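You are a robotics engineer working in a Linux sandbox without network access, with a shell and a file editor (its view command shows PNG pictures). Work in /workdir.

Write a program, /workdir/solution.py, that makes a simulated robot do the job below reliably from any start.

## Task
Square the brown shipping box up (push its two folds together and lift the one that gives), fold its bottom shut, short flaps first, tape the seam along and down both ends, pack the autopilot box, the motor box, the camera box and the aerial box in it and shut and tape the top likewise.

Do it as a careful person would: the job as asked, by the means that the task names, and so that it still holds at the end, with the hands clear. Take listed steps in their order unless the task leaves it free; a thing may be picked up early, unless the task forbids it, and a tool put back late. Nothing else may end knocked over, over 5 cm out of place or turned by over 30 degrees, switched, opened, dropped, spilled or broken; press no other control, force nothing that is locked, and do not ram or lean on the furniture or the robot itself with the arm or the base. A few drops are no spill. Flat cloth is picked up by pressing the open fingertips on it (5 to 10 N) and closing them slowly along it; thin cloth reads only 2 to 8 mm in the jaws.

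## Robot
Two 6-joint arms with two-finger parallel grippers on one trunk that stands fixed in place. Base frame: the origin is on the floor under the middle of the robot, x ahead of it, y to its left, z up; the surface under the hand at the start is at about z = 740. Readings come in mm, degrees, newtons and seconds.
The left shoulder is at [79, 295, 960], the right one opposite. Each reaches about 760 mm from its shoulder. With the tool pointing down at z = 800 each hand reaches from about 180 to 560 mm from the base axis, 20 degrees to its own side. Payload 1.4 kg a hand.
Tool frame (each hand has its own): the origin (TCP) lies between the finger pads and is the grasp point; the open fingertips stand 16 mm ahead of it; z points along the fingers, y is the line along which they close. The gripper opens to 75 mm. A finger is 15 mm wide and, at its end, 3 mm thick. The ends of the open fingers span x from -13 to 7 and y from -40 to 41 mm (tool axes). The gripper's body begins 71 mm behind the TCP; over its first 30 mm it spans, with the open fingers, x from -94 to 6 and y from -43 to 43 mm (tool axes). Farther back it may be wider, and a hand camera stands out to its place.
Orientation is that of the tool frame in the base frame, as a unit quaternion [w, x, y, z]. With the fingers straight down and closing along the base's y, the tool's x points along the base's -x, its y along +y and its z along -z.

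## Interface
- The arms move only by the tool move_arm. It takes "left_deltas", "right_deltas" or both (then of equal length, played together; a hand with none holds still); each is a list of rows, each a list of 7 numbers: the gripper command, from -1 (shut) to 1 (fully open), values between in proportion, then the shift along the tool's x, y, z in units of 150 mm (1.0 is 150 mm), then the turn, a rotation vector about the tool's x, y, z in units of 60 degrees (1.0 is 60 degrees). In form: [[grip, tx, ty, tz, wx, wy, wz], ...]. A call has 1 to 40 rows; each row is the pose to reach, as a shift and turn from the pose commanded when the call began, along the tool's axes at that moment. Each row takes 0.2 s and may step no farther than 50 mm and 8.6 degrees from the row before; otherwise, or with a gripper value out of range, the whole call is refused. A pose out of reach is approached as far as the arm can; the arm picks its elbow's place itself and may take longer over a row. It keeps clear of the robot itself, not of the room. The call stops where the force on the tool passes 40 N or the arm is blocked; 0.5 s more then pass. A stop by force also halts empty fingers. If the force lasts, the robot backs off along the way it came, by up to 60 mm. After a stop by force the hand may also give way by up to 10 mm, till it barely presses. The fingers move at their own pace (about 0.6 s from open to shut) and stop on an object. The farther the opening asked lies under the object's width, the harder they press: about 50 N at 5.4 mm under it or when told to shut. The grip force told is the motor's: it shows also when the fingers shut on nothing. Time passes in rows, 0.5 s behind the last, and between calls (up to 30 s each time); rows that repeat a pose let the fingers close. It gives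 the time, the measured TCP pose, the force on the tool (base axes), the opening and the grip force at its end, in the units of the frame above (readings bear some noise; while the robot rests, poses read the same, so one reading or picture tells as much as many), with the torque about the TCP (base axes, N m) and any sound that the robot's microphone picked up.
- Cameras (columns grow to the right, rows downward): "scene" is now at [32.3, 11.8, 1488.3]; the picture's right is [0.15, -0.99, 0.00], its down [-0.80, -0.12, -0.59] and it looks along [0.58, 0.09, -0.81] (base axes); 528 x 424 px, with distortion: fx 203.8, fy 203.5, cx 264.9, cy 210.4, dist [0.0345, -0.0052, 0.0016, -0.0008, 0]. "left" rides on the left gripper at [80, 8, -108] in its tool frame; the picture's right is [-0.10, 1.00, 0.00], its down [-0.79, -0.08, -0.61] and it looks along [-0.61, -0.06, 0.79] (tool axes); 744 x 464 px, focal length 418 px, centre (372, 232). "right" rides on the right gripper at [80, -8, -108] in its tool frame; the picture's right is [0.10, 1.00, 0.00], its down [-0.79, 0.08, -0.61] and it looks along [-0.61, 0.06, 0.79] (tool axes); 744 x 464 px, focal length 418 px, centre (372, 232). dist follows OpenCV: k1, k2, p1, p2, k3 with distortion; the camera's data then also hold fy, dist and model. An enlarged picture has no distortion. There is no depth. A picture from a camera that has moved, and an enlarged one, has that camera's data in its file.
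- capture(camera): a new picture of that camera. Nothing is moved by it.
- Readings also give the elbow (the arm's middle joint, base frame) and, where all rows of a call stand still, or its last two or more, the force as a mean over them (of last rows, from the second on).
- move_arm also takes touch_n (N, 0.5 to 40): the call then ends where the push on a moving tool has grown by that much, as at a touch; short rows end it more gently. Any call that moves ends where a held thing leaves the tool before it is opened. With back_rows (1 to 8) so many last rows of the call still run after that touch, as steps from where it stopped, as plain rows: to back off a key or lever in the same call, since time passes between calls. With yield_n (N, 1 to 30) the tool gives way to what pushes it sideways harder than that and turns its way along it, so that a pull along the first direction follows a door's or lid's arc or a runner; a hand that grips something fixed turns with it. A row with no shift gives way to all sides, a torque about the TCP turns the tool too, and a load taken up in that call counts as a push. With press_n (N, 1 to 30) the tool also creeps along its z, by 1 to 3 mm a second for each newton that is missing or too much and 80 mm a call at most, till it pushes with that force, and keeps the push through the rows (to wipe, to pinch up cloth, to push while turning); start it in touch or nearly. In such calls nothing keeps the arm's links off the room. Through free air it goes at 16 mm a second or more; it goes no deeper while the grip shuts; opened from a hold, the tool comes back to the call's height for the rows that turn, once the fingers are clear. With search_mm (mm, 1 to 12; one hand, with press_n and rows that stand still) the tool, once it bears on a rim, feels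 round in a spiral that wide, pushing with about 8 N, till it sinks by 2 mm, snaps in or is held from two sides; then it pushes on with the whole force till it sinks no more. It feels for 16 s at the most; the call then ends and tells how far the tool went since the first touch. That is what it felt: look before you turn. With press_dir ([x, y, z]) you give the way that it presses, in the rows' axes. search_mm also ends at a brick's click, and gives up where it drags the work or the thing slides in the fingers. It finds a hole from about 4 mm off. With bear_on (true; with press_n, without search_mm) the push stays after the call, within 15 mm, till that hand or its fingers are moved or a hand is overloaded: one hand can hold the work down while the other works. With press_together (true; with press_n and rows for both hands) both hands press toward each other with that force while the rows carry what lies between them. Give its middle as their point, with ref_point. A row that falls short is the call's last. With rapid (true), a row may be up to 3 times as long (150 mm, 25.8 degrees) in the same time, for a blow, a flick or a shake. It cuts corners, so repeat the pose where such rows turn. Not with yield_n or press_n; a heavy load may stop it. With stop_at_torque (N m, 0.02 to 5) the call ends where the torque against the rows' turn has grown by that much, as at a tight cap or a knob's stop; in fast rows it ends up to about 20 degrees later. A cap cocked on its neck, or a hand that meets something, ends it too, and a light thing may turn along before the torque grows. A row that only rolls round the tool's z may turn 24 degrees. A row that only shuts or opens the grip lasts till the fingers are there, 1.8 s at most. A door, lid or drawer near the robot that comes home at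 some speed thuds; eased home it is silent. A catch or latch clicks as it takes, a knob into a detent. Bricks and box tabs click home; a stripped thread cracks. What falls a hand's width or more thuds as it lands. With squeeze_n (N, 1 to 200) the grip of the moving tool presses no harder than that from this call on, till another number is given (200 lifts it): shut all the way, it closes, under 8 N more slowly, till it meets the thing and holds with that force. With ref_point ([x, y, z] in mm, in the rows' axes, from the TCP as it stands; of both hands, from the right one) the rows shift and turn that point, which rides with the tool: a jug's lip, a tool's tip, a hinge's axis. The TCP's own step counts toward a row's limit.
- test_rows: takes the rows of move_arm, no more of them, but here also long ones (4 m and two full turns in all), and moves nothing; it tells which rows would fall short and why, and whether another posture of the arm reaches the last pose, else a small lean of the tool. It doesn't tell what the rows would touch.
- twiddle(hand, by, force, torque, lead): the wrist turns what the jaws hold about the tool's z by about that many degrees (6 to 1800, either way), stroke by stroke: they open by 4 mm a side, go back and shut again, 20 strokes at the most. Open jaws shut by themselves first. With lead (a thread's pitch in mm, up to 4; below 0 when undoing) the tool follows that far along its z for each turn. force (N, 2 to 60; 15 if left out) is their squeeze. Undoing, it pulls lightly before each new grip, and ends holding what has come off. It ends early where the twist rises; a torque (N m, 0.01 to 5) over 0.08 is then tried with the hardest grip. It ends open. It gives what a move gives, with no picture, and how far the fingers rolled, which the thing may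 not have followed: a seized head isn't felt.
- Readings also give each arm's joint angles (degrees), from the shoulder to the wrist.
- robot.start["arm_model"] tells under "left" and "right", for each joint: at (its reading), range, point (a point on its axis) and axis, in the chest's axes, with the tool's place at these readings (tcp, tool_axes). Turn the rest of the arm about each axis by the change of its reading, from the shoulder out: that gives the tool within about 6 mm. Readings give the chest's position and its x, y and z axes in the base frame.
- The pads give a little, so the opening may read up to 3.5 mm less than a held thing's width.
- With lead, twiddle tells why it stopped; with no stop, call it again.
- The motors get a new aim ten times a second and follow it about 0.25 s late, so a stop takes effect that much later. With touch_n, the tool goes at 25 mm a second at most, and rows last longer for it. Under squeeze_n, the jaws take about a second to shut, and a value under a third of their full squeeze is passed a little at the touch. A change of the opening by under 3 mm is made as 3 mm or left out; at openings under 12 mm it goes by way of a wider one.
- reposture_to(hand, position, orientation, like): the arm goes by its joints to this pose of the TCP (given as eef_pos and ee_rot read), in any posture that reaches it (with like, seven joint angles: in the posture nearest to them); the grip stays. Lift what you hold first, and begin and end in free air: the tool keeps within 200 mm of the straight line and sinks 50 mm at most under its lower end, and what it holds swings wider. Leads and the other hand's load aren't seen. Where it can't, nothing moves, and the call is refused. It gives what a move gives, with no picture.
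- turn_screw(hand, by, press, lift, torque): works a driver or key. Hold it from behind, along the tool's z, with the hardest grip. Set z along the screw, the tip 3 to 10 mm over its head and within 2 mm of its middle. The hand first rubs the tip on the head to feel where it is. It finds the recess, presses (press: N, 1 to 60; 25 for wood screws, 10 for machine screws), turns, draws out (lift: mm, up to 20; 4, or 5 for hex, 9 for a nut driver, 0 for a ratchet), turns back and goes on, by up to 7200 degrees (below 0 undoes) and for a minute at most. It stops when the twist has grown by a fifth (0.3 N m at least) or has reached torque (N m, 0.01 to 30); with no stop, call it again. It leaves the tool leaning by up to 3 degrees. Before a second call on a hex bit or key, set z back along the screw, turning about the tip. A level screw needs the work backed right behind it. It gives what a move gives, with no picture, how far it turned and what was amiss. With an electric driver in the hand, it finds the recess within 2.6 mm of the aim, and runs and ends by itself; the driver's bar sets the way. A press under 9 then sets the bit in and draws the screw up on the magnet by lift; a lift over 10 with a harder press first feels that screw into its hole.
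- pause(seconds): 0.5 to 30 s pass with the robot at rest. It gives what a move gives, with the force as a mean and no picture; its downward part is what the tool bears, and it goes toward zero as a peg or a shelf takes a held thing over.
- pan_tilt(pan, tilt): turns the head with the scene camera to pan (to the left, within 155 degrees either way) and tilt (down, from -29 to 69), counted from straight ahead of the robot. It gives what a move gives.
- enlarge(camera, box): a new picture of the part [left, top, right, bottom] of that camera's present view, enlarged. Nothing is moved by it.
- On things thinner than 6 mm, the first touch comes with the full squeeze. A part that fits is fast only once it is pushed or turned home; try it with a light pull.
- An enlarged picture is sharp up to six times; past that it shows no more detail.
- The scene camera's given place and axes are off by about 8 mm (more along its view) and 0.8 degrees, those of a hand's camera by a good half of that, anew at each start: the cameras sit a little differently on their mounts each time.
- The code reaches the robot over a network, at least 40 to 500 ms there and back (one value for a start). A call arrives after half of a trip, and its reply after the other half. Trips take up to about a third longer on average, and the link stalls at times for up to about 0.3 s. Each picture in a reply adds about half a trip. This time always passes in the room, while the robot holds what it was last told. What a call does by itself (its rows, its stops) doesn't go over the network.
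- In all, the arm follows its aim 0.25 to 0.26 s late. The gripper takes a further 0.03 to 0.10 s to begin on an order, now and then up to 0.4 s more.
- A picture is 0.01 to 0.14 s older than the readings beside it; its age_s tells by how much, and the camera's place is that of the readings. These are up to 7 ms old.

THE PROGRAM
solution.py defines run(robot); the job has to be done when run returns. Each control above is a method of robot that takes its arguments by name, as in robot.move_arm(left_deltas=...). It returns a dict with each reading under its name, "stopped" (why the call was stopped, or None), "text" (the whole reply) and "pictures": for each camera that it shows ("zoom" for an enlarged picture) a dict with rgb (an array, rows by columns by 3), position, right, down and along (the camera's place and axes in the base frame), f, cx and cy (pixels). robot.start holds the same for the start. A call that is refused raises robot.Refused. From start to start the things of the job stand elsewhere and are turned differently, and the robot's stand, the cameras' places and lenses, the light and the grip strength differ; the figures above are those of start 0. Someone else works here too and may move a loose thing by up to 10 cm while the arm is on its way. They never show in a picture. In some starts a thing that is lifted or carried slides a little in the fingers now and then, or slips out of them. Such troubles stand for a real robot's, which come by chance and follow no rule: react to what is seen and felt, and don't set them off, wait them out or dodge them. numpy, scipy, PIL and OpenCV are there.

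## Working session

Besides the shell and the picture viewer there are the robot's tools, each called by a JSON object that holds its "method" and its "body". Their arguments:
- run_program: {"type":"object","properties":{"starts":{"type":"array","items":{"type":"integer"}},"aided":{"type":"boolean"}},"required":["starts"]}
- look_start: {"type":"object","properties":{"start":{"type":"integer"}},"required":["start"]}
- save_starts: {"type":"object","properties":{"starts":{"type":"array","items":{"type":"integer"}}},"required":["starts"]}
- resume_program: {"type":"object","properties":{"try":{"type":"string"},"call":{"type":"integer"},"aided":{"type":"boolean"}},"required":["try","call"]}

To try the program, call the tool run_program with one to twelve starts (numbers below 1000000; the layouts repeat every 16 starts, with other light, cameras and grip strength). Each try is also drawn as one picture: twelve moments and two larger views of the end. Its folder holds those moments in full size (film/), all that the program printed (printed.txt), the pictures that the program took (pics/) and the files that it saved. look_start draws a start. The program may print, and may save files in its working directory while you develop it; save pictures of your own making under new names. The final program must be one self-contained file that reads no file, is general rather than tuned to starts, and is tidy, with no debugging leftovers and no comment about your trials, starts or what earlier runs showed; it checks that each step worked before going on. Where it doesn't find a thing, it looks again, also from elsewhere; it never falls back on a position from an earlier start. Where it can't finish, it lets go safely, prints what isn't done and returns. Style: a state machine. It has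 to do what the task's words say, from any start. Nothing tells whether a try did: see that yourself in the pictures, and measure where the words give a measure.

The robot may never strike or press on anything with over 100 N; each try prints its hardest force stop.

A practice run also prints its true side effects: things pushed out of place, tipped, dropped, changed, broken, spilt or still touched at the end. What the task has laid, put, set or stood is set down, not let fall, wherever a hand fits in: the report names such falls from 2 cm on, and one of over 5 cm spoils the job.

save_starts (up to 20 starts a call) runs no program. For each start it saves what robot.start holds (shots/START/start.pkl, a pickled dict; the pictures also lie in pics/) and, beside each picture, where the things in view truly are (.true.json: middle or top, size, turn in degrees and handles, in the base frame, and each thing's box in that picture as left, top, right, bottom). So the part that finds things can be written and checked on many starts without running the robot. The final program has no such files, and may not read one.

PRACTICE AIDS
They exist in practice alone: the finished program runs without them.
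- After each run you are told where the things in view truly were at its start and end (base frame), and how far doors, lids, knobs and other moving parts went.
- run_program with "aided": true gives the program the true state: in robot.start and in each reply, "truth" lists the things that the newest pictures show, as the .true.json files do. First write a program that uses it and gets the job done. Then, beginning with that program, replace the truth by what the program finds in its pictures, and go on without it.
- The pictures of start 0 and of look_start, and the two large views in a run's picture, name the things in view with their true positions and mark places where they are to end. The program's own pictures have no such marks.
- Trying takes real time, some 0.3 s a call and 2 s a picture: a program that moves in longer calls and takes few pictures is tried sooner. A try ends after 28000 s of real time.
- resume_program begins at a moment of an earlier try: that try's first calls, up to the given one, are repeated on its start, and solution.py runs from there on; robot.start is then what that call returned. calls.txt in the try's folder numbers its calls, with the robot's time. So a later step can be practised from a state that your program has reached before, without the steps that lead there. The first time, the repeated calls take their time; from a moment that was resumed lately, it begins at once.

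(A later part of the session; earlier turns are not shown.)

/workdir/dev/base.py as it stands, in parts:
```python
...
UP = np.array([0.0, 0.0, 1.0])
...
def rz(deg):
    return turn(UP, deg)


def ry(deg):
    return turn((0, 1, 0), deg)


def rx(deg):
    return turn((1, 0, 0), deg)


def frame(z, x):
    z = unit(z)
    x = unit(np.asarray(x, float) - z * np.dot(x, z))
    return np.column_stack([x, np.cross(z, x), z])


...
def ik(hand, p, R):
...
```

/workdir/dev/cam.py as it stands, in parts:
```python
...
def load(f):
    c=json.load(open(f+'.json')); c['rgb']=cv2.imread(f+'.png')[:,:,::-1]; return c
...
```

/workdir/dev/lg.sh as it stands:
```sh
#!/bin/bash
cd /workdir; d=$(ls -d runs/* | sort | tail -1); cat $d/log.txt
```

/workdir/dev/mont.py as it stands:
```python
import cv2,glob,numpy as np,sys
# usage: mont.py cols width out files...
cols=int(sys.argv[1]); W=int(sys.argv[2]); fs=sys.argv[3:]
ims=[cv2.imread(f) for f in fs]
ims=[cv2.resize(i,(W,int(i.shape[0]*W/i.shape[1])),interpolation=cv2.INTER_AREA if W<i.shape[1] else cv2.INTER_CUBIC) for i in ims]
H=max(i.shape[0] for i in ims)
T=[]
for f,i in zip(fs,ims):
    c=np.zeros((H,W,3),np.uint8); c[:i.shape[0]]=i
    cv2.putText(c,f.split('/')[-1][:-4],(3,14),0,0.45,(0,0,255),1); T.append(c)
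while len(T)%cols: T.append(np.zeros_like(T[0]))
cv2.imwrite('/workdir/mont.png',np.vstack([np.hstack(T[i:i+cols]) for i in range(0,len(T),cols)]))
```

{"method": "run_program", "body": {"starts": [5], "aided": true}}

```text
start 5: the program ran to its end; ended at 143 s after 97 calls; force stops 0; side effects: none; picture: runs/015_start5/film.png
truly, at the start (base frame, mm): brown shipping box middle [365.0, -161.0, 742.0], turned -78.0 degrees; autopilot box middle [351.0, 182.0, 755.0], turned -93.0 degrees; brown shipping box inside top [321.0, -170.0, 818.0], turned -78.0 degrees; motor box middle [647.0, 125.0, 760.0], turned 15.0 degrees; camera box middle [528.0, 95.0, 757.0], turned -65.0 degrees; aerial box middle [477.0, 302.0, 755.0], turned -38.0 degrees; brown shipping box left bottom flap middle [274.0, -144.0, 748.0], turned to 0.0 degrees (shut 90.0, open 0.0); brown shipping box left wall middle [357.0, -126.0, 748.0], turned to 2.0 degrees (shut 90.0, open 0.0); brown shipping box front bottom flap middle [278.0, -179.0, 742.0], turned to 0.0 degrees (shut 90.0, open 0.0); brown shipping box left top flap middle [441.0, -109.0, 748.0], turned to 0.0 degrees (shut 90.0, open 0.0); brown shipping box front top flap middle [452.0, -142.0, 742.0], turned to 0.0 degrees (shut 90.0, open 0.0); brown shipping box back bottom flap middle [309.0, -326.0, 751.0], turned to 0.0 degrees (shut 90.0, open 0.0); brown shipping box back wall middle [396.0, -307.0, 751.0], turned to 178.0 degrees (shut 90.0, open 0.0); brown shipping box back top flap middle [483.0, -289.0, 751.0], turned to 0.0 degrees (shut 90.0, open 0.0)
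truly, at the end (base frame, mm): brown shipping box middle [328.0, -57.0, 742.0], turned -72.0 degrees; autopilot box middle [348.0, 194.0, 755.0], turned -95.0 degrees; brown shipping box inside top [286.0, -71.0, 818.0], turned -72.0 degrees; motor box middle [647.0, 125.0, 760.0], turned 15.0 degrees; camera box middle [528.0, 95.0, 757.0], turned -65.0 degrees; aerial box middle [477.0, 302.0, 755.0], turned -38.0 degrees; brown shipping box left wall middle [316.0, -21.0, 762.0], turned to 12.4 degrees (shut 90.0, open 0.0); brown shipping box back wall middle [373.0, -196.0, 778.0], turned to 167.6 degrees (shut 90.0, open 0.0); brown shipping box left bottom flap middle [236.0, -48.0, 761.0], turned to 0.7 degrees (shut 90.0, open 0.0); brown shipping box left top flap middle [397.0, 5.0, 762.0], turned to 0.1 degrees (shut 90.0, open 0.0); brown shipping box back bottom flap middle [289.0, -223.0, 778.0], turned to 0.0 degrees (shut 90.0, open 0.0); brown shipping box back top flap middle [458.0, -169.0, 778.0], turned to -0.0 degrees (shut 90.0, open 0.0); brown shipping box front bottom flap middle [243.0, -84.0, 742.0], turned to 0.1 degrees (shut 90.0, open 0.0); brown shipping box front top flap middle [412.0, -29.0, 742.0], turned to 0.5 degrees (shut 90.0, open 0.0); brown shipping box right bottom flap middle [304.0, -258.0, 758.0], turned to -0.0 degrees (shut 90.0, open 0.0); leaflet middle [767.0, -231.0, 873.0], turned -103.0 degrees
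truly, parts that move: brown shipping box left bottom flap turns from 90 (shut) to 0 (open) degrees: 0 at the start, 0 to 3.5 on the way, 0.7 at the end; brown shipping box left wall turns from 90 (shut) to 0 (open) degrees: 2 at the start, 2 to 49.6 on the way, 12.4 at the end; brown shipping box front bottom flap turns from 90 (shut) to 0 (open) degrees: 0 at the start, -0.2 to 0.1 on the way, 0.1 at the end; brown shipping box left top flap turns from 90 (shut) to 0 (open) degrees: 0 at the start, 0 to 0.1 on the way, 0.1 at the end; brown shipping box front top flap turns from 90 (shut) to 0 (open) degrees: 0 at the start, 0 to 0.5 on the way, 0.5 at the end; brown shipping box back bottom flap turns from 90 (shut) to 0 (open) degrees: 0 at the start, 0 to 0 on the way, 0 at the end; brown shipping box back wall turns from 90 (shut) to 0 (open) degrees: 178 at the start, 130.4 to 178 on the way, 167.6 at the end; brown shipping box back top flap turns from 90 (shut) to 0 (open) degrees: 0 at the start, 0 to 0 on the way, -0 at the end
```

```bash
cd /workdir; dev/lg.sh
```

```text
   B[365.0, -161.0, 742.0] y-78.0 t0; back wall=178.0 left wall=2.0 
40 -3 2 dz [-3.5 -0.6] L [-22.8  -6.4   0.6] R [355.8  -4.    1.1] [2.0, 10.1] None
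   rest 2.0
20 -3 2 dz [-1.8 -0.7] L [-19.1  -7.9   1. ] R [360.9  -4.4   1. ] [2.0, 6.7] None
   rest 2.0
30 -3 2 dz [-3.1 -0.9] L [-20.4  -8.9   0.9] R [358.8  -5.2   1.3] [2.0, 10.3] None
   rest 2.0
50 -3 2 dz [-5.5 -1.1] L [-20.8  -8.2   0.7] R [355.3  -5.1   1.1] [2.0, 10.2] None
   rest 2.0
40 -15 2 dz [-4.3 -0.2] L [-23.   -7.5   0.7] R [355.6  -4.5   1.1] [2.0, 9.7] None
   rest 2.0
40 10 2 dz [-4.6 -1.6] L [-17.6  -1.1   0.7] R [356.   -6.9   1.5] [2.0, 2.0, 2.0, 11.8] None
   rest 2.0
40 10 8 dz [-4.5  7.9] L [-4.4 -1.1  0.8] R [363.8   4.8  31.9] [2.0, 30.4] None
   rest 17.6
   pressed 49.6
40 25 8 dz [38.3 36. ] L [32.5  0.7 35. ] R [324.1  -7.6  59.5] [12.4] None
   rest 12.4
   pressed 12.4
40 25 11 dz [39.3 38.5] L [38.3  3.5 41.3] R [330.8  -6.7  63.4] [12.4] None
   rest 12.4
   pressed 12.4
10 -3 2 dz [34.4 40.9] L [49.6  5.3 41.3] R [326.4  -7.3  48.5] [12.4] None
   rest 12.4
   pressed 12.4
```

```bash
cd /workdir && ls -la . dev && cat dev/base.py dev/rig.py dev/dbg.py
```

```text
.:
total 1048
drwxr-xr-x  8 agent agent    4096 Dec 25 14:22 .
drwxr-xr-x 22 root  root     4096 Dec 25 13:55 ..
drwxr-xr-x  2 agent agent    4096 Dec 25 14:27 __pycache__
drwxr-xr-x  2 agent agent    4096 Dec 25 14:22 dev
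-rw-r--r--  1 agent agent 1023119 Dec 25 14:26 mont.png
drwxr-xr-x  2 agent agent    4096 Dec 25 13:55 pics
drwxr-xr-x 16 agent agent    4096 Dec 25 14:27 runs
drwxr-xr-x 18 agent agent    4096 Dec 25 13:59 shots
-rw-r--r--  1 agent agent   10064 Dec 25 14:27 solution.py
drwxr-xr-x  3 agent agent    4096 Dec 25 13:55 start0

dev:
total 56
drwxr-xr-x 2 agent agent 4096 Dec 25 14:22 .
drwxr-xr-x 8 agent agent 4096 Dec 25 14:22 ..
-rw-r--r-- 1 agent agent 3103 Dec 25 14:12 base.py
-rw-r--r-- 1 agent agent 1142 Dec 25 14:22 cam.py
-rw-r--r-- 1 agent agent 1352 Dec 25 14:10 dbg.py
-rw-r--r-- 1 agent agent 2469 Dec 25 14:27 e1.py
-rw-r--r-- 1 agent agent  769 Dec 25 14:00 kin0.py
-rw-r--r-- 1 agent agent  422 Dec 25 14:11 kp.py
-rwxr-xr-x 1 agent agent  251 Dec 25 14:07 last.sh
-rwxr-xr-x 1 agent agent   76 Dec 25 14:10 lg.sh
-rwxr-xr-x 1 agent agent  117 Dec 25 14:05 mk.sh
-rw-r--r-- 1 agent agent  635 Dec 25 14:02 mont.py
-rw-r--r-- 1 agent agent 3140 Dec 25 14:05 rig.py
-rw-r--r-- 1 agent agent  773 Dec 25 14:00 t1.py
import numpy as np
import cv2
from scipy.spatial.transform import Rotation as Rot

SIDE = {'left': 1.0, 'right': -1.0}
LIMITS = np.array([[-148, 173], [-88, 118], [2, 175], [-88, 88], [2, 178], [-118, 118]], float)
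UP = np.array([0.0, 0.0, 1.0])


def unit(v):
    v = np.asarray(v, float)
    return v / np.linalg.norm(v)


def turn(axis, deg):
    return Rot.from_rotvec(unit(axis) * np.radians(deg)).as_matrix()


def rz(deg):
    return turn(UP, deg)


def ry(deg):
    return turn((0, 1, 0), deg)


def rx(deg):
    return turn((1, 0, 0), deg)


def frame(z, x):
    z = unit(z)
    x = unit(np.asarray(x, float) - z * np.dot(x, z))
    return np.column_stack([x, np.cross(z, x), z])


def quat_to_mat(q):
    return Rot.from_quat([q[1], q[2], q[3], q[0]]).as_matrix()


def mat_to_quat(m):
    x, y, z, w = Rot.from_matrix(m).as_quat()
    return [float(w), float(x), float(y), float(z)]


TOOL0 = np.array([[0, 0, 1.0], [0, 1, 0], [-1, 0, 0]])


def fk(hand, q):
    s = SIDE[hand]
    R = rz(-s * q[0])
    sh = np.array([60, 300 * s, 960.0]) + R @ [20, 0, 0]
    R = R @ ry(q[1])
    el = sh + R @ [0, 0, 264]
    R = R @ ry(q[2] - 90)
    w4 = el + R @ [245, 0, 60]
    R = R @ ry(q[3])
    w5 = w4 + R @ [74, 0, 0]
    R = R @ rz(s * (q[4] - 90)) @ rx(-s * q[5]) @ TOOL0
    return w5 + R @ [44, 0, 166.3], R, (sh, el, w4, w5)


def ik(hand, p, R):
    s = SIDE[hand]
    w = np.asarray(p, float) - R @ [44, 0, 166.3] - [60, 300 * s, 960]
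    phi = np.degrees(np.arctan2(w[1], w[0]))
    L = rz(-phi) @ R @ TOOL0.T
    psi = np.degrees(np.arcsin(np.clip(L[1, 0], -1, 1)))
    th = np.degrees(np.arctan2(-L[2, 0], L[0, 0]))
    if th < -120:
        th += 360
    M = rz(-psi) @ ry(-th) @ L
    roll = np.degrees(np.arctan2(M[2, 1], M[1, 1]))
    r = np.hypot(w[0], w[1]) - 20 - 74 * np.cos(np.radians(th))
    z = w[2] + 74 * np.sin(np.radians(th))
    a, b, d = 264.0, np.hypot(245, 60), np.hypot(r, z)
    over = max(0.0, d - (a + b - 0.01))
    d = min(max(d, 15.0), a + b - 0.01)
    bend = 180 - np.degrees(np.arccos((a * a + b * b - d * d) / (2 * a * b)))
    q2 = np.degrees(np.arctan2(r, z)) - np.degrees(np.arccos((a * a + d * d - b * b) / (2 * a * d)))
    q3 = bend + np.degrees(np.arctan2(60, 245))
    q = np.array([-s * phi, q2, q3, th - q2 - q3 + 90, 90 + s * psi, -s * roll])
    margin = min(np.min(np.minimum(q - LIMITS[:, 0], LIMITS[:, 1] - q)), bend - 10 - over)
    return q, margin


def jacobian(hand, q):
    p, R, _ = fk(hand, q)
    J = np.zeros((6, 6))
    for j in range(6):
        p1, R1, _ = fk(hand, q + 0.01 * np.eye(6)[j])
        J[:3, j] = (p1 - p) / 1000 / np.radians(0.01)
        J[3:, j] = Rot.from_matrix(R1 @ R.T).as_rotvec() / np.radians(0.01)
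    return J


STIFFNESS = np.array([80, 80, 80, 10, 10, 10.0])
TIP = np.array([0, 0, 16.0])


def loaded(hand, p, R, force, at=TIP):
    """The pose to command so that the tool rests at (p, R) while its point `at` pushes with `force`."""
    q = ik(hand, p, R)[0]
    wrench = np.r_[force, np.cross(R @ at / 1000, force)]
    return fk(hand, q + np.degrees(jacobian(hand, q).T @ wrench / STIFFNESS))[:2]


class Hand:
    def __init__(self, name):
        self.name = name
        self.grip = 1.0

    def read(self, reply):
        n = self.name
        self.q = np.delete(np.array(reply[n + '_joint angles'], float), 2)
        self.pos = np.array(reply[n + '_eef_pos'], float)
        self.rot = quat_to_mat(reply[n + '_ee_rot'])
        self.force = np.array(reply[n + '_contact_force'], float)
        self.torque = np.array(reply[n + '_torque'], float)
        self.width = float(reply[n + '_grip_width'])

    def sync(self):
        self.p, self.R = self.pos.copy(), self.rot.copy()


class Rig:
    def __init__(self, robot):
        self.robot = robot
        self.L, self.R = Hand('left'), Hand('right')
        self.hands = (self.L, self.R)
        self.note(robot.start)
        for h in self.hands:
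            h.sync()
            h.grip = h.width / 37.5 - 1 if h.width < 70 else 1.0

    def note(self, reply):
        self.reply = reply
        for h in self.hands:
            h.read(reply)
        return reply

    def jump(self, h, p, R):
        self.note(self.robot.reposture_to(hand=h.name, position=[float(v) for v in p], orientation=mat_to_quat(R)))
        h.p, h.R = np.array(p, float), R.copy()

    def go(self, *legs, step=40.0, **options):
        """Each leg maps hands to (position, rotation, grip); None keeps a value. 'rows' gives its least length."""
        used = [h for h in self.hands if any(h in leg for leg in legs)]
        now = {h: (h.p, h.R, h.grip) for h in used}
        rows = {h: [] for h in used}
        for leg in legs:
            n, to = leg.get('rows', 1), {}
            for h in used:
                given = tuple(leg.get(h, ())) + (None,) * 3
                to[h] = tuple(a if b is None else b for a, b in zip(now[h], given))
                angle = np.degrees(Rot.from_matrix(now[h][1].T @ to[h][1]).magnitude())
                n = max(n, int(np.ceil(np.linalg.norm(to[h][0] - now[h][0]) / leg.get('step', step))), int(np.ceil(angle / 8.0)))
                if ik(h.name, to[h][0], to[h][1])[1] < 0:
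                    print('REACH', h.name, np.round(to[h][0]), np.round(ik(h.name, to[h][0], to[h][1])[0]))
            for h in used:
                (p0, R0, _), (p1, R1, g) = now[h], to[h]
                w = Rot.from_matrix(R0.T @ R1).as_rotvec()
                rows[h] += [(p0 + (np.asarray(p1, float) - p0) * k / n, R0 @ Rot.from_rotvec(w * k / n).as_matrix(), g) for k in range(1, n + 1)]
                now[h] = rows[h][-1]
        for i in range(0, len(rows[used[0]]), 40):
            args = {}
            for h in used:
                args[h.name + '_deltas'] = [[float(g), *(h.R.T @ (p - h.p) / 150).tolist(), *(np.degrees(Rot.from_matrix(h.R.T @ R).as_rotvec()) / 60).tolist()]
                                            for p, R, g in rows[h][i:i + 40]]
            reply = self.note(self.robot.move_arm(**args, **options))
            for h in used:
                h.p, h.R, h.grip = rows[h][i:i + 40][-1]
            if reply['stopped']:
                for h in used:
                    h.sync()
                return reply['stopped']
        return None


import json
np.set_printoptions(precision=1, suppress=True, linewidth=170)
_LOG = open('log.txt', 'w')
_JS = open('log.jsonl', 'w')


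def log(*a):
    print(*a, file=_LOG, flush=True)


def show(rig, tag='', hands='LR'):
    s = '%s t=%.1f' % (tag, rig.reply['clock'])
    for k, h in zip('LR', rig.hands):
        qc = ik(h.name, h.p, h.R)[0]
        print(json.dumps(dict(tag=tag, h=h.name, q=h.q.tolist(), qc=qc.tolist(), F=h.force.tolist(), T=h.torque.tolist())), file=_JS, flush=True)
        if k in hands:
            s += ' | %s %s e%s dq%s F%s w%.0f' % (k, np.round(h.pos), np.round(h.pos - h.p), np.round(h.q - qc), np.round(h.force), h.width)
    if rig.reply['stopped']:
        s += ' STOP ' + str(rig.reply['stopped'])[:400]
    log(s.replace('. ', ' ').replace('.]', ']').replace('  ', ' '))


def truth(reply, full=False):
    T = {t['name'].replace('brown shipping box', 'B').replace(' flap', '').replace(' bottom', '_b').replace(' top', '_t'): t for t in reply.get('truth', [])}
    s = '   '
    for n, t in sorted(T.items()):
        if 'now' in t:
            if abs(t['now']) > 0.5:
                s += '%s=%.1f ' % (n[2:], t['now'])
        elif n == 'B' or (n == 'B inside' and 'B' not in T) or full:
            s += '%s%s y%s t%s; ' % (n, t.get('centre', t.get('top')), t.get('yaw'), t.get('tilt'))
    log(s)
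    return T
```

```bash
cd /workdir && cat dev/e1.py && cat dev/mk.sh dev/lg.sh dev/last.sh dev/cam.py && ls runs 2>/dev/null; ls -d */
```

```text
def run(robot):
    rig = Rig(robot); L, R = rig.hands
    robot.pan_tilt(pan=-20, tilt=62)
    def pic():
        return truth(robot.enlarge(camera='scene', box=[130, 110, 370, 300]))
    def quiet():
        T = {t['name']: t for t in robot.capture(camera='scene')['truth']}
        for n in ('left wall', 'right wall'):
            if 'brown shipping box '+n in T: return T['brown shipping box '+n]['now'], T
        return 180-T['brown shipping box back wall']['now'], T
    T = truth(robot.start)
    B = rz(T['B']['yaw']); A = np.array(T['B']['centre'][:2]+[740.]) - B@[110,0,0]
    v=-4
    for tl, tr, hr in ((40,-3,2),(20,-3,2),(30,-3,2),(50,-3,2),(40,-15,2),(40,10,2),(40,10,8),(40,25,8),(40,25,11),(10,-3,2)):
        RL = B@ry(-tl)@frame([0,0,-1],[0,-1,0]); RR = B@ry(tr)@frame([0,0,-1],[0,-1,0])
        dz = {L:0, R:0}
        def l(p, F=(0,0,0), RL=RL): return loaded('left', A+B@p-RL@TIP+UP*dz[L], RL, B@np.array(F,float)) + (-1,)
        def r(p, F=(0,0,0), RR=RR): return loaded('right', A+B@p-RR@TIP+UP*dz[R], RR, B@np.array(F,float)) + (-1,)
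        rig.go({L: l([-14,v,60]), R: r([388,v,60])}, {L: l([-14,v,15]), R: r([388,v,15])}, {L: l([-14,v,-3],[0,0,-3]), R: r([388,v,-3],[0,0,-5]), 'step':8})
        for h in (L,R): dz[h] = (h.pos+h.rot@TIP)[2]-740
        a = (B.T@(L.pos+L.rot@TIP-A))[0]
        def leg(f, h):
            return {L: l([a,v,0],[f,0,-2-0.15*f]), R: r([a+376,v,h], [-f,0,0]), 'step':12}
        rig.go({R: r([388,v,hr+4])}, {R: r([a+376,v,hr+2], [-2,0,0]), 'step':8}, leg(4,hr+1))
        s0 = (B.T@(R.pos+R.rot@TIP-A))-[0,0,dz[R]]; l0 = (B.T@(L.pos+L.rot@TIP-A))-[0,0,dz[L]]
        rig.go(leg(8,hr), leg(8,hr+22))
        out = []
        for f in (12, 17, 23, 30):
            st = rig.go(leg(f,hr+22))
            th, T = quiet(); out.append(th)
            if th > 4 or st: break
        log(tl,tr,hr, 'dz',np.array(list(dz.values())),'L',l0,'R',s0,out, st)
        rig.go(leg(6,hr+20), leg(3,hr), leg(0,hr), {R: r([392,v,hr]),'step':8}, {L: l([a-3,v,0])}, {L: l([a-8,v,50]), R: r([392,v,50])})
        th, T = quiet(); log('   rest', th)
        t = T['brown shipping box back wall']['centre']; t2 = T['brown shipping box left wall']['centre']
        u = unit(np.array(t)-t2); B = rz(np.degrees(np.arctan2(u[1],u[0]))); A = np.array(t2[:2]+[740.])-B@[75,0,0]
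        if th > 2.5:
            rig.go({R: r([230,v,70])},{R: r([230,v,5],[0,0,-6]),'step':10},{R: r([230,v,70])})
            log('   pressed', quiet()[0])
#!/bin/bash
cd /workdir; cat dev/base.py dev/rig.py dev/dbg.py "$@" > solution.py; python3 -m py_compile solution.py
#!/bin/bash
cd /workdir; d=$(ls -d runs/* | sort | tail -1); cat $d/log.txt
#!/bin/bash
# montage of the last run's pictures: last.sh cols width [from] [to] [filter]
cd /workdir; d=$(ls -d runs/* | sort | tail -1)
python3 dev/mont.py $1 $2 $(ls $d/pics/*.png | grep -v '/000_' | grep "${5:-png}" | sed -n "${3:-1},${4:-100}p")
import json, numpy as np, cv2
def load(f):
    c=json.load(open(f+'.json')); c['rgb']=cv2.imread(f+'.png')[:,:,::-1]; return c
def ray(c,uv):
    uv=np.atleast_2d(np.array(uv,float))
    K=np.array([[c['f'],0,c['cx']],[0,c.get('fy',c['f']),c['cy']],[0,0,1]])
    n=cv2.undistortPoints(uv[:,None],K,np.array(c.get('dist',[0,0,0,0,0]),float))[:,0]
    return n[:,:1]*np.array(c['right'])+n[:,1:]*np.array(c['down'])+np.array(c['along'])
def onz(c,uv,z):
    d=ray(c,uv); p=np.array(c['position']); return p+d*((z-p[2])/d[:,2])[:,None]
def top(c,z,x0,x1,y0,y1,s=1.0,M=None):
    X,Y=np.meshgrid(np.arange(x1,x0,-1/s),np.arange(y1,y0,-1/s),indexing='ij')
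    P=np.stack([X,Y,np.full_like(X,z)],-1)
    if M is not None: P=P@M[0].T+M[1]
    P=P-np.array(c['position'])
    n=np.stack([P@c['right'],P@c['down'],P@c['along']],-1).reshape(-1,3)
    K=np.array([[c['f'],0,c['cx']],[0,c.get('fy',c['f']),c['cy']],[0,0,1]])
    uv=cv2.projectPoints(n,np.zeros(3),np.zeros(3),K,np.array(c.get('dist',[0,0,0,0,0]),float))[0].reshape(X.shape+(2,)).astype(np.float32)
    return cv2.remap(np.ascontiguousarray(c['rgb']),uv[...,0],uv[...,1],cv2.INTER_CUBIC)
002_start10
003_start10
004_start10
005_start3
006_start3
007_start3
008_start3
009_start3
010_start3
011_start3
012_start3
013_start5
014_start5
015_start5
__pycache__/
dev/
pics/
runs/
shots/
start0/
```

View /workdir/start0/pics/000_scene.png

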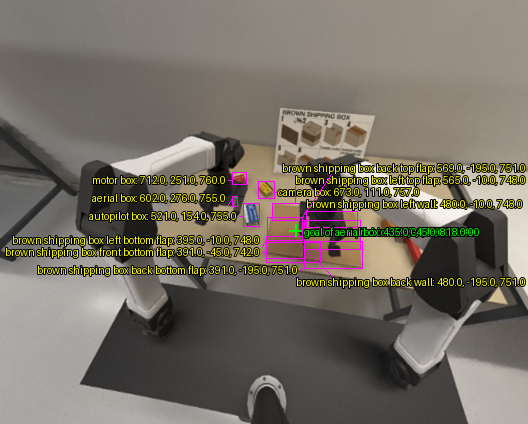

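```bash
cd /workdir && cat shots/5/pics/*scene*.true.json | head -c 5000; ls shots/5/pics; ls runs/015_start5 runs/015_start5/film | head -40; nproc; free -g; python3 -c "import mujoco" 
```

```text
{"time_s": 0.0, "things": [{"name": "brown shipping box", "centre": [365.0, -161.0, 742.0], "size": [220.0, 101.0, 4.0], "yaw": -78.0, "tilt": 0, "foot_top_z": [740.0, 743.0]}, {"name": "autopilot box", "centre": [351.0, 182.0, 755.0], "size": [95.0, 54.0, 30.0], "yaw": -93.0, "tilt": 0, "foot_top_z": [740.0, 770.0], "box": [165, 271, 203, 296]}, {"name": "brown shipping box inside", "top": [321.0, -170.0, 818.0], "size": [208.0, 138.0], "yaw": -78.0}, {"name": "motor box", "centre": [647.0, 125.0, 760.0], "size": [55.0, 50.0, 40.0], "yaw": 15.0, "tilt": 0, "foot_top_z": [740.0, 780.0], "box": [195, 190, 215, 212]}, {"name": "camera box", "centre": [528.0, 95.0, 757.0], "size": [65.0, 45.0, 35.0], "yaw": -65.0, "tilt": 0, "foot_top_z": [740.0, 775.0], "box": [202, 217, 227, 241]}, {"name": "aerial box", "centre": [477.0, 302.0, 755.0], "size": [85.0, 36.0, 30.0], "yaw": -38.0, "tilt": 0, "foot_top_z": [740.0, 770.0], "box": [131, 235, 163, 265]}, {"name": "brown shipping box left bottom flap", "centre": [274.0, -144.0, 748.0], "handles": [[250.0, -174.0, 749.0]], "moves": "turns", "axis": [0.21, -0.98, 0.03], "pivot": [312.0, -136.0, 748.0], "now": 0.0, "shut_open": [90.0, 0.0], "box": [272, 276, 330, 319]}, {"name": "brown shipping box left wall", "centre": [357.0, -126.0, 748.0], "moves": "turns", "axis": [-0.98, -0.21, 0.0], "pivot": [373.0, -200.0, 749.0], "now": 2.0, "shut_open": [90.0, 0.0], "box": [260, 249, 319, 293]}, {"name": "brown shipping box front bottom flap", "centre": [278.0, -179.0, 742.0], "handles": [[241.0, -150.0, 742.0]], "moves": "turns", "axis": [-0.21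, 0.98, 0.0], "pivot": [315.0, -171.0, 742.0], "now": 0.0, "shut_open": [90.0, 0.0], "box": [273, 277, 353, 321]}, {"name": "brown shipping box left top flap", "centre": [441.0, -109.0, 748.0], "handles": [[470.0, -103.0, 748.0]], "moves": "turns", "axis": [-0.21, 0.98, -0.03], "pivot": [403.0, -117.0, 748.0], "now": 0.0, "shut_open": [90.0, 0.0], "box": [254, 231, 304, 263]}, {"name": "brown shipping box front top flap", "centre": [452.0, -142.0, 742.0], "handles": [[481.0, -136.0, 742.0]], "moves": "turns", "axis": [0.21, -0.98, 0.0], "pivot": [414.0, -150.0, 742.0], "now": 0.0, "shut_open": [90.0, 0.0], "box": [254, 235, 305, 262]}, {"name": "brown shipping box back bottom flap", "centre": [309.0, -326.0, 751.0], "handles": [[287.0, -367.0, 751.0]], "moves": "turns", "axis": [0.21, -0.98, 0.0], "pivot": [346.0, -318.0, 751.0], "now": 0.0, "shut_open": [90.0, 0.0], "box": [320, 255, 398, 302]}, {"name": "brown shipping box back wall", "centre": [396.0, -307.0, 751.0], "moves": "turns", "axis": [-0.98, -0.21, 0.0], "pivot": [419.0, -415.0, 749.0], "now": 178.0, "shut_open": [90.0, 0.0], "box": [305, 229, 384, 277]}, {"name": "brown shipping box back top flap", "centre": [483.0, -289.0, 751.0], "handles": [[512.0, -283.0, 751.0]], "moves": "turns", "axis": [-0.21, 0.98, 0.0], "pivot": [445.0, -297.0, 751.0], "now": 0.0, "shut_open": [90.0, 0.0], "box": [300, 212, 364, 247]}]}000_left.json
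000_left.png
000_left.true.json
000_right.json
000_right.png
000_right.true.json
000_scene.json
000_scene.png
000_scene.true.json
runs/015_start5:
calls.txt
film
film.png
log.jsonl
log.txt
pics
printed.txt
solution.py

runs/015_start5/film:
00_0s.png
01_17s.png
02_30s.png
03_44s.png
04_57s.png
05_69s.png
06_79s.png
07_90s.png
08_105s.png
09_120s.png
10_135s.png
11_143s.png
2
               total        used        free      shared  buff/cache   available
Mem:               3           0           3           0           0           3
Swap:              0           0           0
```

```bash
cd /workdir && python3 -c "import mujoco; print(mujoco.__version__)"; pip list 2>/dev/null | head -80
```

```text
3.10.0
```

```bash
cd /workdir && for r in 002_start10 003_start10 004_start10; do ls runs/$r/pics/*.png | tr '\n' ' '; echo; done; python3 - <<'E'
import json
for n in range(16):
    T={}
    for c in ('scene','left','right'):
        try:
            for t in json.load(open(f'shots/{n}/pics/000_{c}.true.json'))['things']: T[t['name']]=t
        except Exception as e: pass
    print(n,[(k.split()[0][:6],t['centre'][:2],t['yaw']) for k,t in T.items() if 'yaw' in t and 'centre' in t])
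E
```

```text
runs/002_start10/pics/000_left.png runs/002_start10/pics/000_right.png runs/002_start10/pics/000_scene.png 
runs/003_start10/pics/000_left.png runs/003_start10/pics/000_right.png runs/003_start10/pics/000_scene.png runs/003_start10/pics/004_scene.png runs/003_start10/pics/005_zoom.png runs/003_start10/pics/006_zoom.png runs/003_start10/pics/007_zoom.png runs/003_start10/pics/008_zoom.png runs/003_start10/pics/009_zoom.png 
runs/004_start10/pics/000_left.png runs/004_start10/pics/000_right.png runs/004_start10/pics/000_scene.png runs/004_start10/pics/003_right.png runs/004_start10/pics/005_right.png runs/004_start10/pics/006_zoom.png runs/004_start10/pics/009_right.png runs/004_start10/pics/011_right.png runs/004_start10/pics/012_zoom.png runs/004_start10/pics/015_right.png runs/004_start10/pics/018_right.png runs/004_start10/pics/022_zoom.png runs/004_start10/pics/023_zoom.png runs/004_start10/pics/024_zoom.png 
0 [('brown', [480.0, -45.0], -90.0), ('autopi', [521.0, 154.0], -159.0), ('motor', [712.0, 251.0], 121.0), ('camera', [673.0, 111.0], 44.0), ('aerial', [602.0, 276.0], -121.0)]
1 [('autopi', [307.0, 15.0], -75.0), ('motor', [243.0, -93.0], -96.0), ('camera', [407.0, 35.0], 126.0), ('aerial', [556.0, 53.0], -120.0), ('red', [420.0, -653.0], -20.0)]
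2 [('brown', [433.0, -257.0], -90.0), ('autopi', [479.0, 141.0], -3.0), ('motor', [324.0, 155.0], 19.0), ('camera', [385.0, -77.0], 33.0), ('aerial', [539.0, 46.0], -146.0)]
3 [('brown', [433.0, -64.0], -90.0), ('autopi', [334.0, 151.0], 113.0), ('motor', [576.0, 230.0], 79.0), ('camera', [478.0, 144.0], 5.0), ('aerial', [615.0, 132.0], -86.0)]
4 [('brown', [406.0, -73.0], -60.0), ('autopi', [319.0, 166.0], 80.0), ('motor', [428.0, 309.0], 86.0), ('camera', [341.0, 288.0], -178.0), ('aerial', [480.0, 168.0], -115.0)]
5 [('brown', [365.0, -161.0], -78.0), ('autopi', [351.0, 182.0], -93.0), ('motor', [647.0, 125.0], 15.0), ('camera', [528.0, 95.0], -65.0), ('aerial', [477.0, 302.0], -38.0)]
6 [('brown', [279.0, -163.0], -76.0), ('autopi', [461.0, -108.0], 83.0), ('motor', [404.0, 94.0], 108.0), ('camera', [302.0, 110.0], 57.0), ('aerial', [573.0, 82.0], -11.0), ('red', [417.0, -525.0], -4.0), ('leafle', [699.0, -212.0], -78.0)]
7 [('brown', [517.0, -102.0], -82.0), ('autopi', [574.0, 237.0], 15.0), ('motor', [379.0, 159.0], -34.0), ('camera', [491.0, 109.0], 153.0), ('aerial', [611.0, 132.0], 28.0)]
8 [('brown', [432.0, -5.0], -74.0), ('autopi', [319.0, 204.0], -103.0), ('motor', [700.0, 182.0], 86.0), ('camera', [434.0, 303.0], -150.0), ('aerial', [536.0, 270.0], 127.0)]
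9 [('brown', [439.0, -217.0], -60.0), ('autopi', [618.0, 56.0], 27.0), ('motor', [471.0, -26.0], -90.0), ('camera', [331.0, 7.0], -120.0), ('aerial', [367.0, 169.0], 8.0), ('leafle', [759.0, -245.0], -84.0), ('red', [575.0, -629.0], -2.0)]
10 [('autopi', [303.0, 138.0], -158.0), ('motor', [379.0, 233.0], -9.0), ('camera', [422.0, 124.0], -176.0), ('aerial', [539.0, 126.0], 7.0), ('red', [414.0, -470.0], -10.0)]
11 [('brown', [420.0, -237.0], -101.0), ('autopi', [427.0, 19.0], -172.0), ('motor', [641.0, 4.0], -121.0), ('camera', [499.0, 112.0], 165.0), ('aerial', [611.0, 157.0], -99.0)]
12 [('brown', [460.0, 26.0], -81.0), ('autopi', [297.0, 362.0], 94.0), ('motor', [429.0, 304.0], -36.0), ('camera', [603.0, 285.0], -61.0), ('aerial', [256.0, 121.0], -14.0)]
13 [('brown', [546.0, -91.0], -114.0), ('autopi', [555.0, 270.0], -180.0), ('motor', [742.0, 173.0], -57.0), ('camera', [522.0, 129.0], -35.0), ('aerial', [414.0, 181.0], -175.0)]
14 [('brown', [536.0, -253.0], -109.0), ('autopi', [379.0, 40.0], -156.0), ('motor', [500.0, 53.0], 118.0), ('camera', [338.0, -90.0], -161.0), ('aerial', [565.0, 204.0], -149.0)]
15 [('brown', [523.0, -105.0], -96.0), ('autopi', [482.0, 142.0], -44.0), ('motor', [442.0, 344.0], -57.0), ('camera', [638.0, 44.0], 52.0), ('aerial', [656.0, 183.0], 163.0)]
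```

```bash
cd /workdir && python3 dev/mont.py 3 520 runs/004_start10/pics/{003_right,005_right,009_right,011_right,012_zoom,015_right,018_right,022_zoom,023_zoom}.png
```

```text
(no output)
```

View /workdir/mont.png

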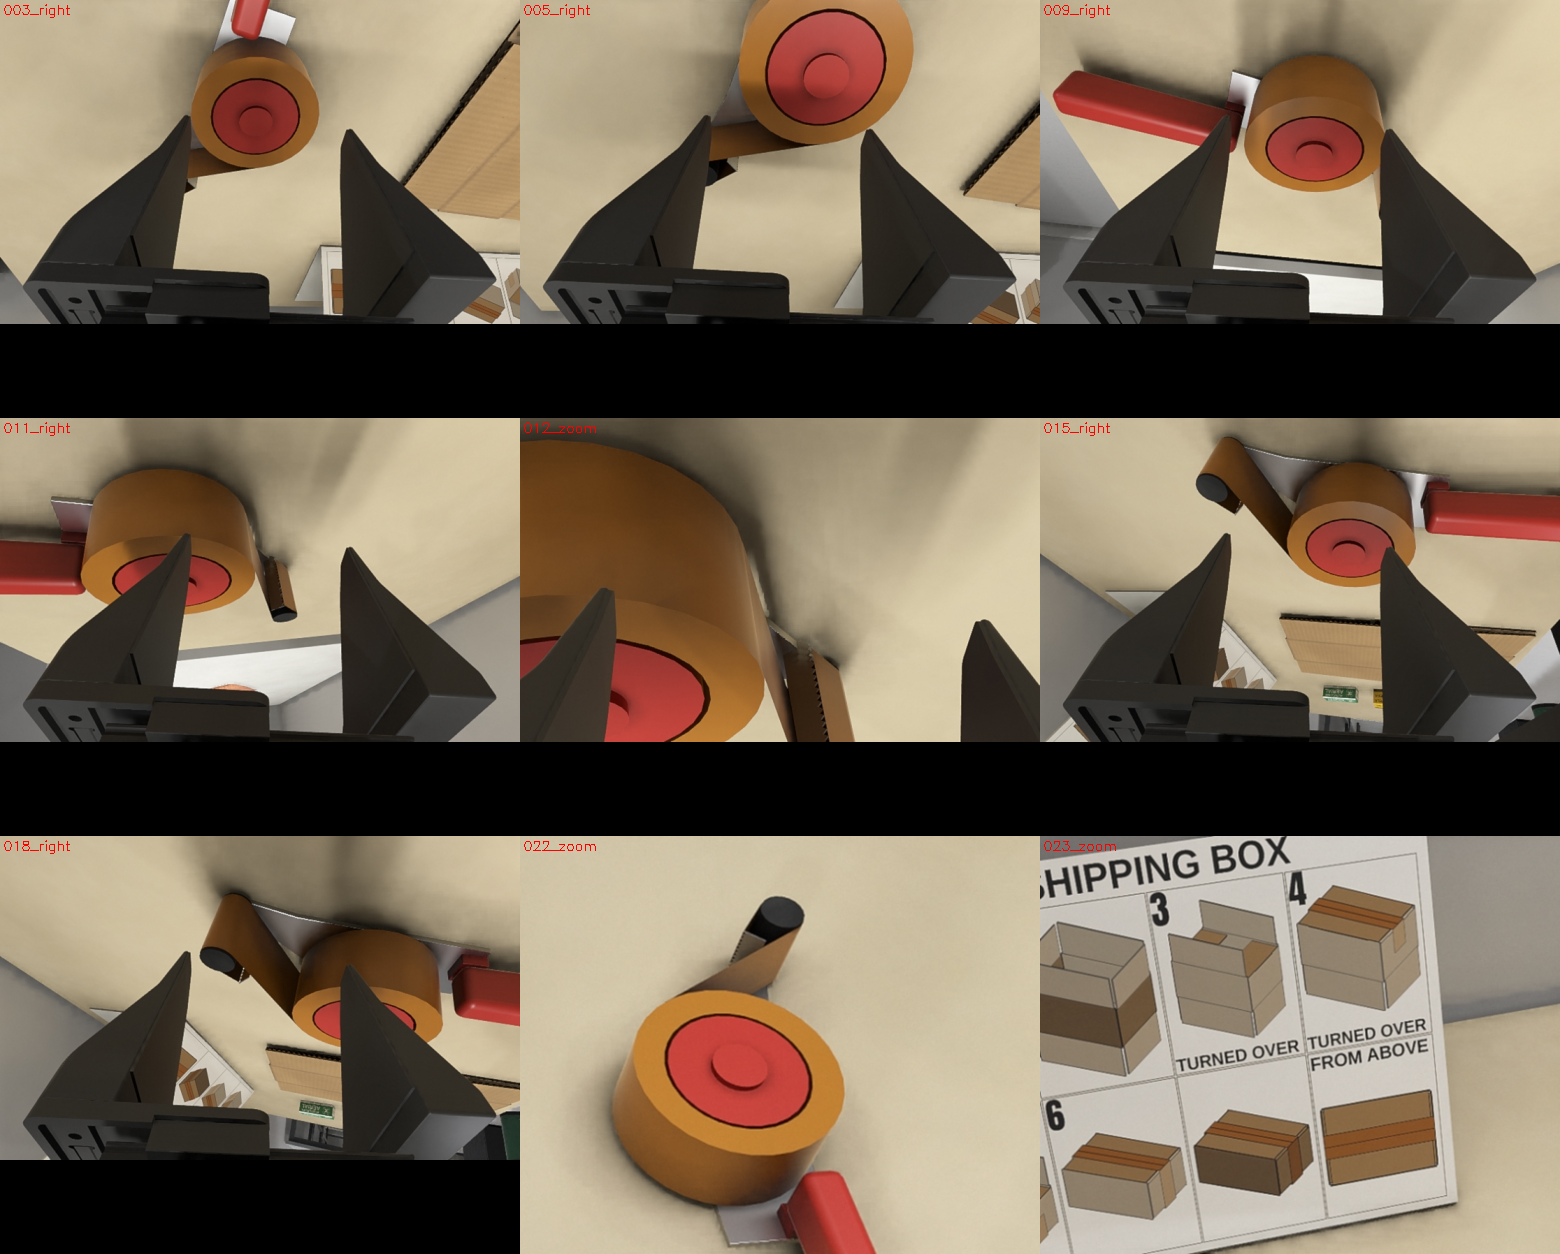

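```bash
cd /workdir && cat > dev/k1.py <<'E'
import sys; sys.path.insert(0,'dev')
from base import *
np.set_printoptions(precision=0, suppress=True, linewidth=170)
ROLLER=np.array([142,-51,0.])
def tool(P,psi,al,t,gx=-50,flip=1):
    RG=rz(psi)@ry(al)@rx(90)
    Rt=frame([np.sin(np.radians(t)),0,-np.cos(np.radians(t))],[-flip,0,0])
    return P+RG@(np.array([gx,-17,0])-ROLLER), RG@Rt
res=[]
for flip in (1,-1):
  for t in (-30,-15,0,15,30,40):
    best=[]
    for psi in range(-120,121,15):
      for cx in range(340,521,40):
        for cy in range(-300,101,50):
            u=rz(psi)@[1,0,0]; c=np.array([cx,cy,740.])
            path=[(122,50,80),(122,108,80),(110,120,60),(0,120,40),(-110,120,30),(-122,100,30),(-122,50,40),(-130,45,60)]
            m=min(ik('right',*tool(c+u*s+UP*z,psi,al,t,flip=flip))[1] for s,z,al in path)
            best.append((round(m),psi,cx,cy))
    best.sort(reverse=True)
    print(flip,t,best[:6])
E
python3 dev/k1.py
```

```text
1 -30 [(-36, -90, 500, 50), (-40, -90, 500, 0), (-41, -75, 420, 100), (-41, -90, 460, 100), (-43, -75, 460, 100), (-43, -90, 460, 50)]
1 -15 [(-36, -90, 380, 100), (-37, -90, 420, 100), (-37, -105, 500, 0), (-38, -90, 420, 50), (-38, -105, 500, -50), (-39, -105, 460, 0)]
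1 0 [(-49, -30, 340, -300), (-52, 30, 420, 100), (-52, 30, 380, 100), (-52, 30, 340, 100), (-52, 15, 500, 50), (-52, 15, 500, 0)]
1 15 [(8, -15, 420, -250), (5, 0, 420, -150), (4, 0, 380, -150), (4, -15, 460, -250), (-2, 15, 380, -50), (-2, 15, 340, -100)]
1 30 [(0, 15, 380, -100), (0, -15, 420, -250), (-2, 0, 420, -150), (-3, -15, 460, -250), (-4, 0, 420, -200), (-5, 15, 380, -50)]
1 40 [(-2, 15, 380, -100), (-5, 15, 380, 0), (-5, 0, 420, -200), (-5, -15, 500, -150), (-6, 15, 340, 0), (-6, -30, 500, -300)]
-1 -30 [(-11, -45, 500, 100), (-16, -45, 500, 50), (-16, -60, 500, 100), (-17, -30, 500, 100), (-17, -45, 460, 100), (-20, -30, 460, 100)]
-1 -15 [(11, -45, 500, 100), (7, -60, 500, 100), (6, -45, 500, 50), (6, -45, 460, 100), (3, -30, 500, 100), (3, -60, 500, 50)]
-1 0 [(36, -45, 500, 100), (34, -45, 460, 100), (32, -60, 500, 50), (31, -45, 420, 100), (30, -60, 500, 0), (28, -45, 380, 100)]
-1 15 [(44, -30, 500, 100), (44, -30, 460, 100), (44, -30, 420, 100), (42, -45, 500, 0), (41, -45, 500, 50), (40, -45, 500, 100)]
-1 30 [(40, -30, 500, -50), (39, -15, 420, 50), (38, -15, 380, 100), (36, -15, 380, 50), (36, -30, 500, 0), (36, -30, 460, 100)]
-1 40 [(31, -15, 420, 0), (30, 0, 340, 50), (30, -30, 460, -100), (30, -45, 500, -250), (29, -15, 380, 50), (29, -30, 460, 0)]
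```

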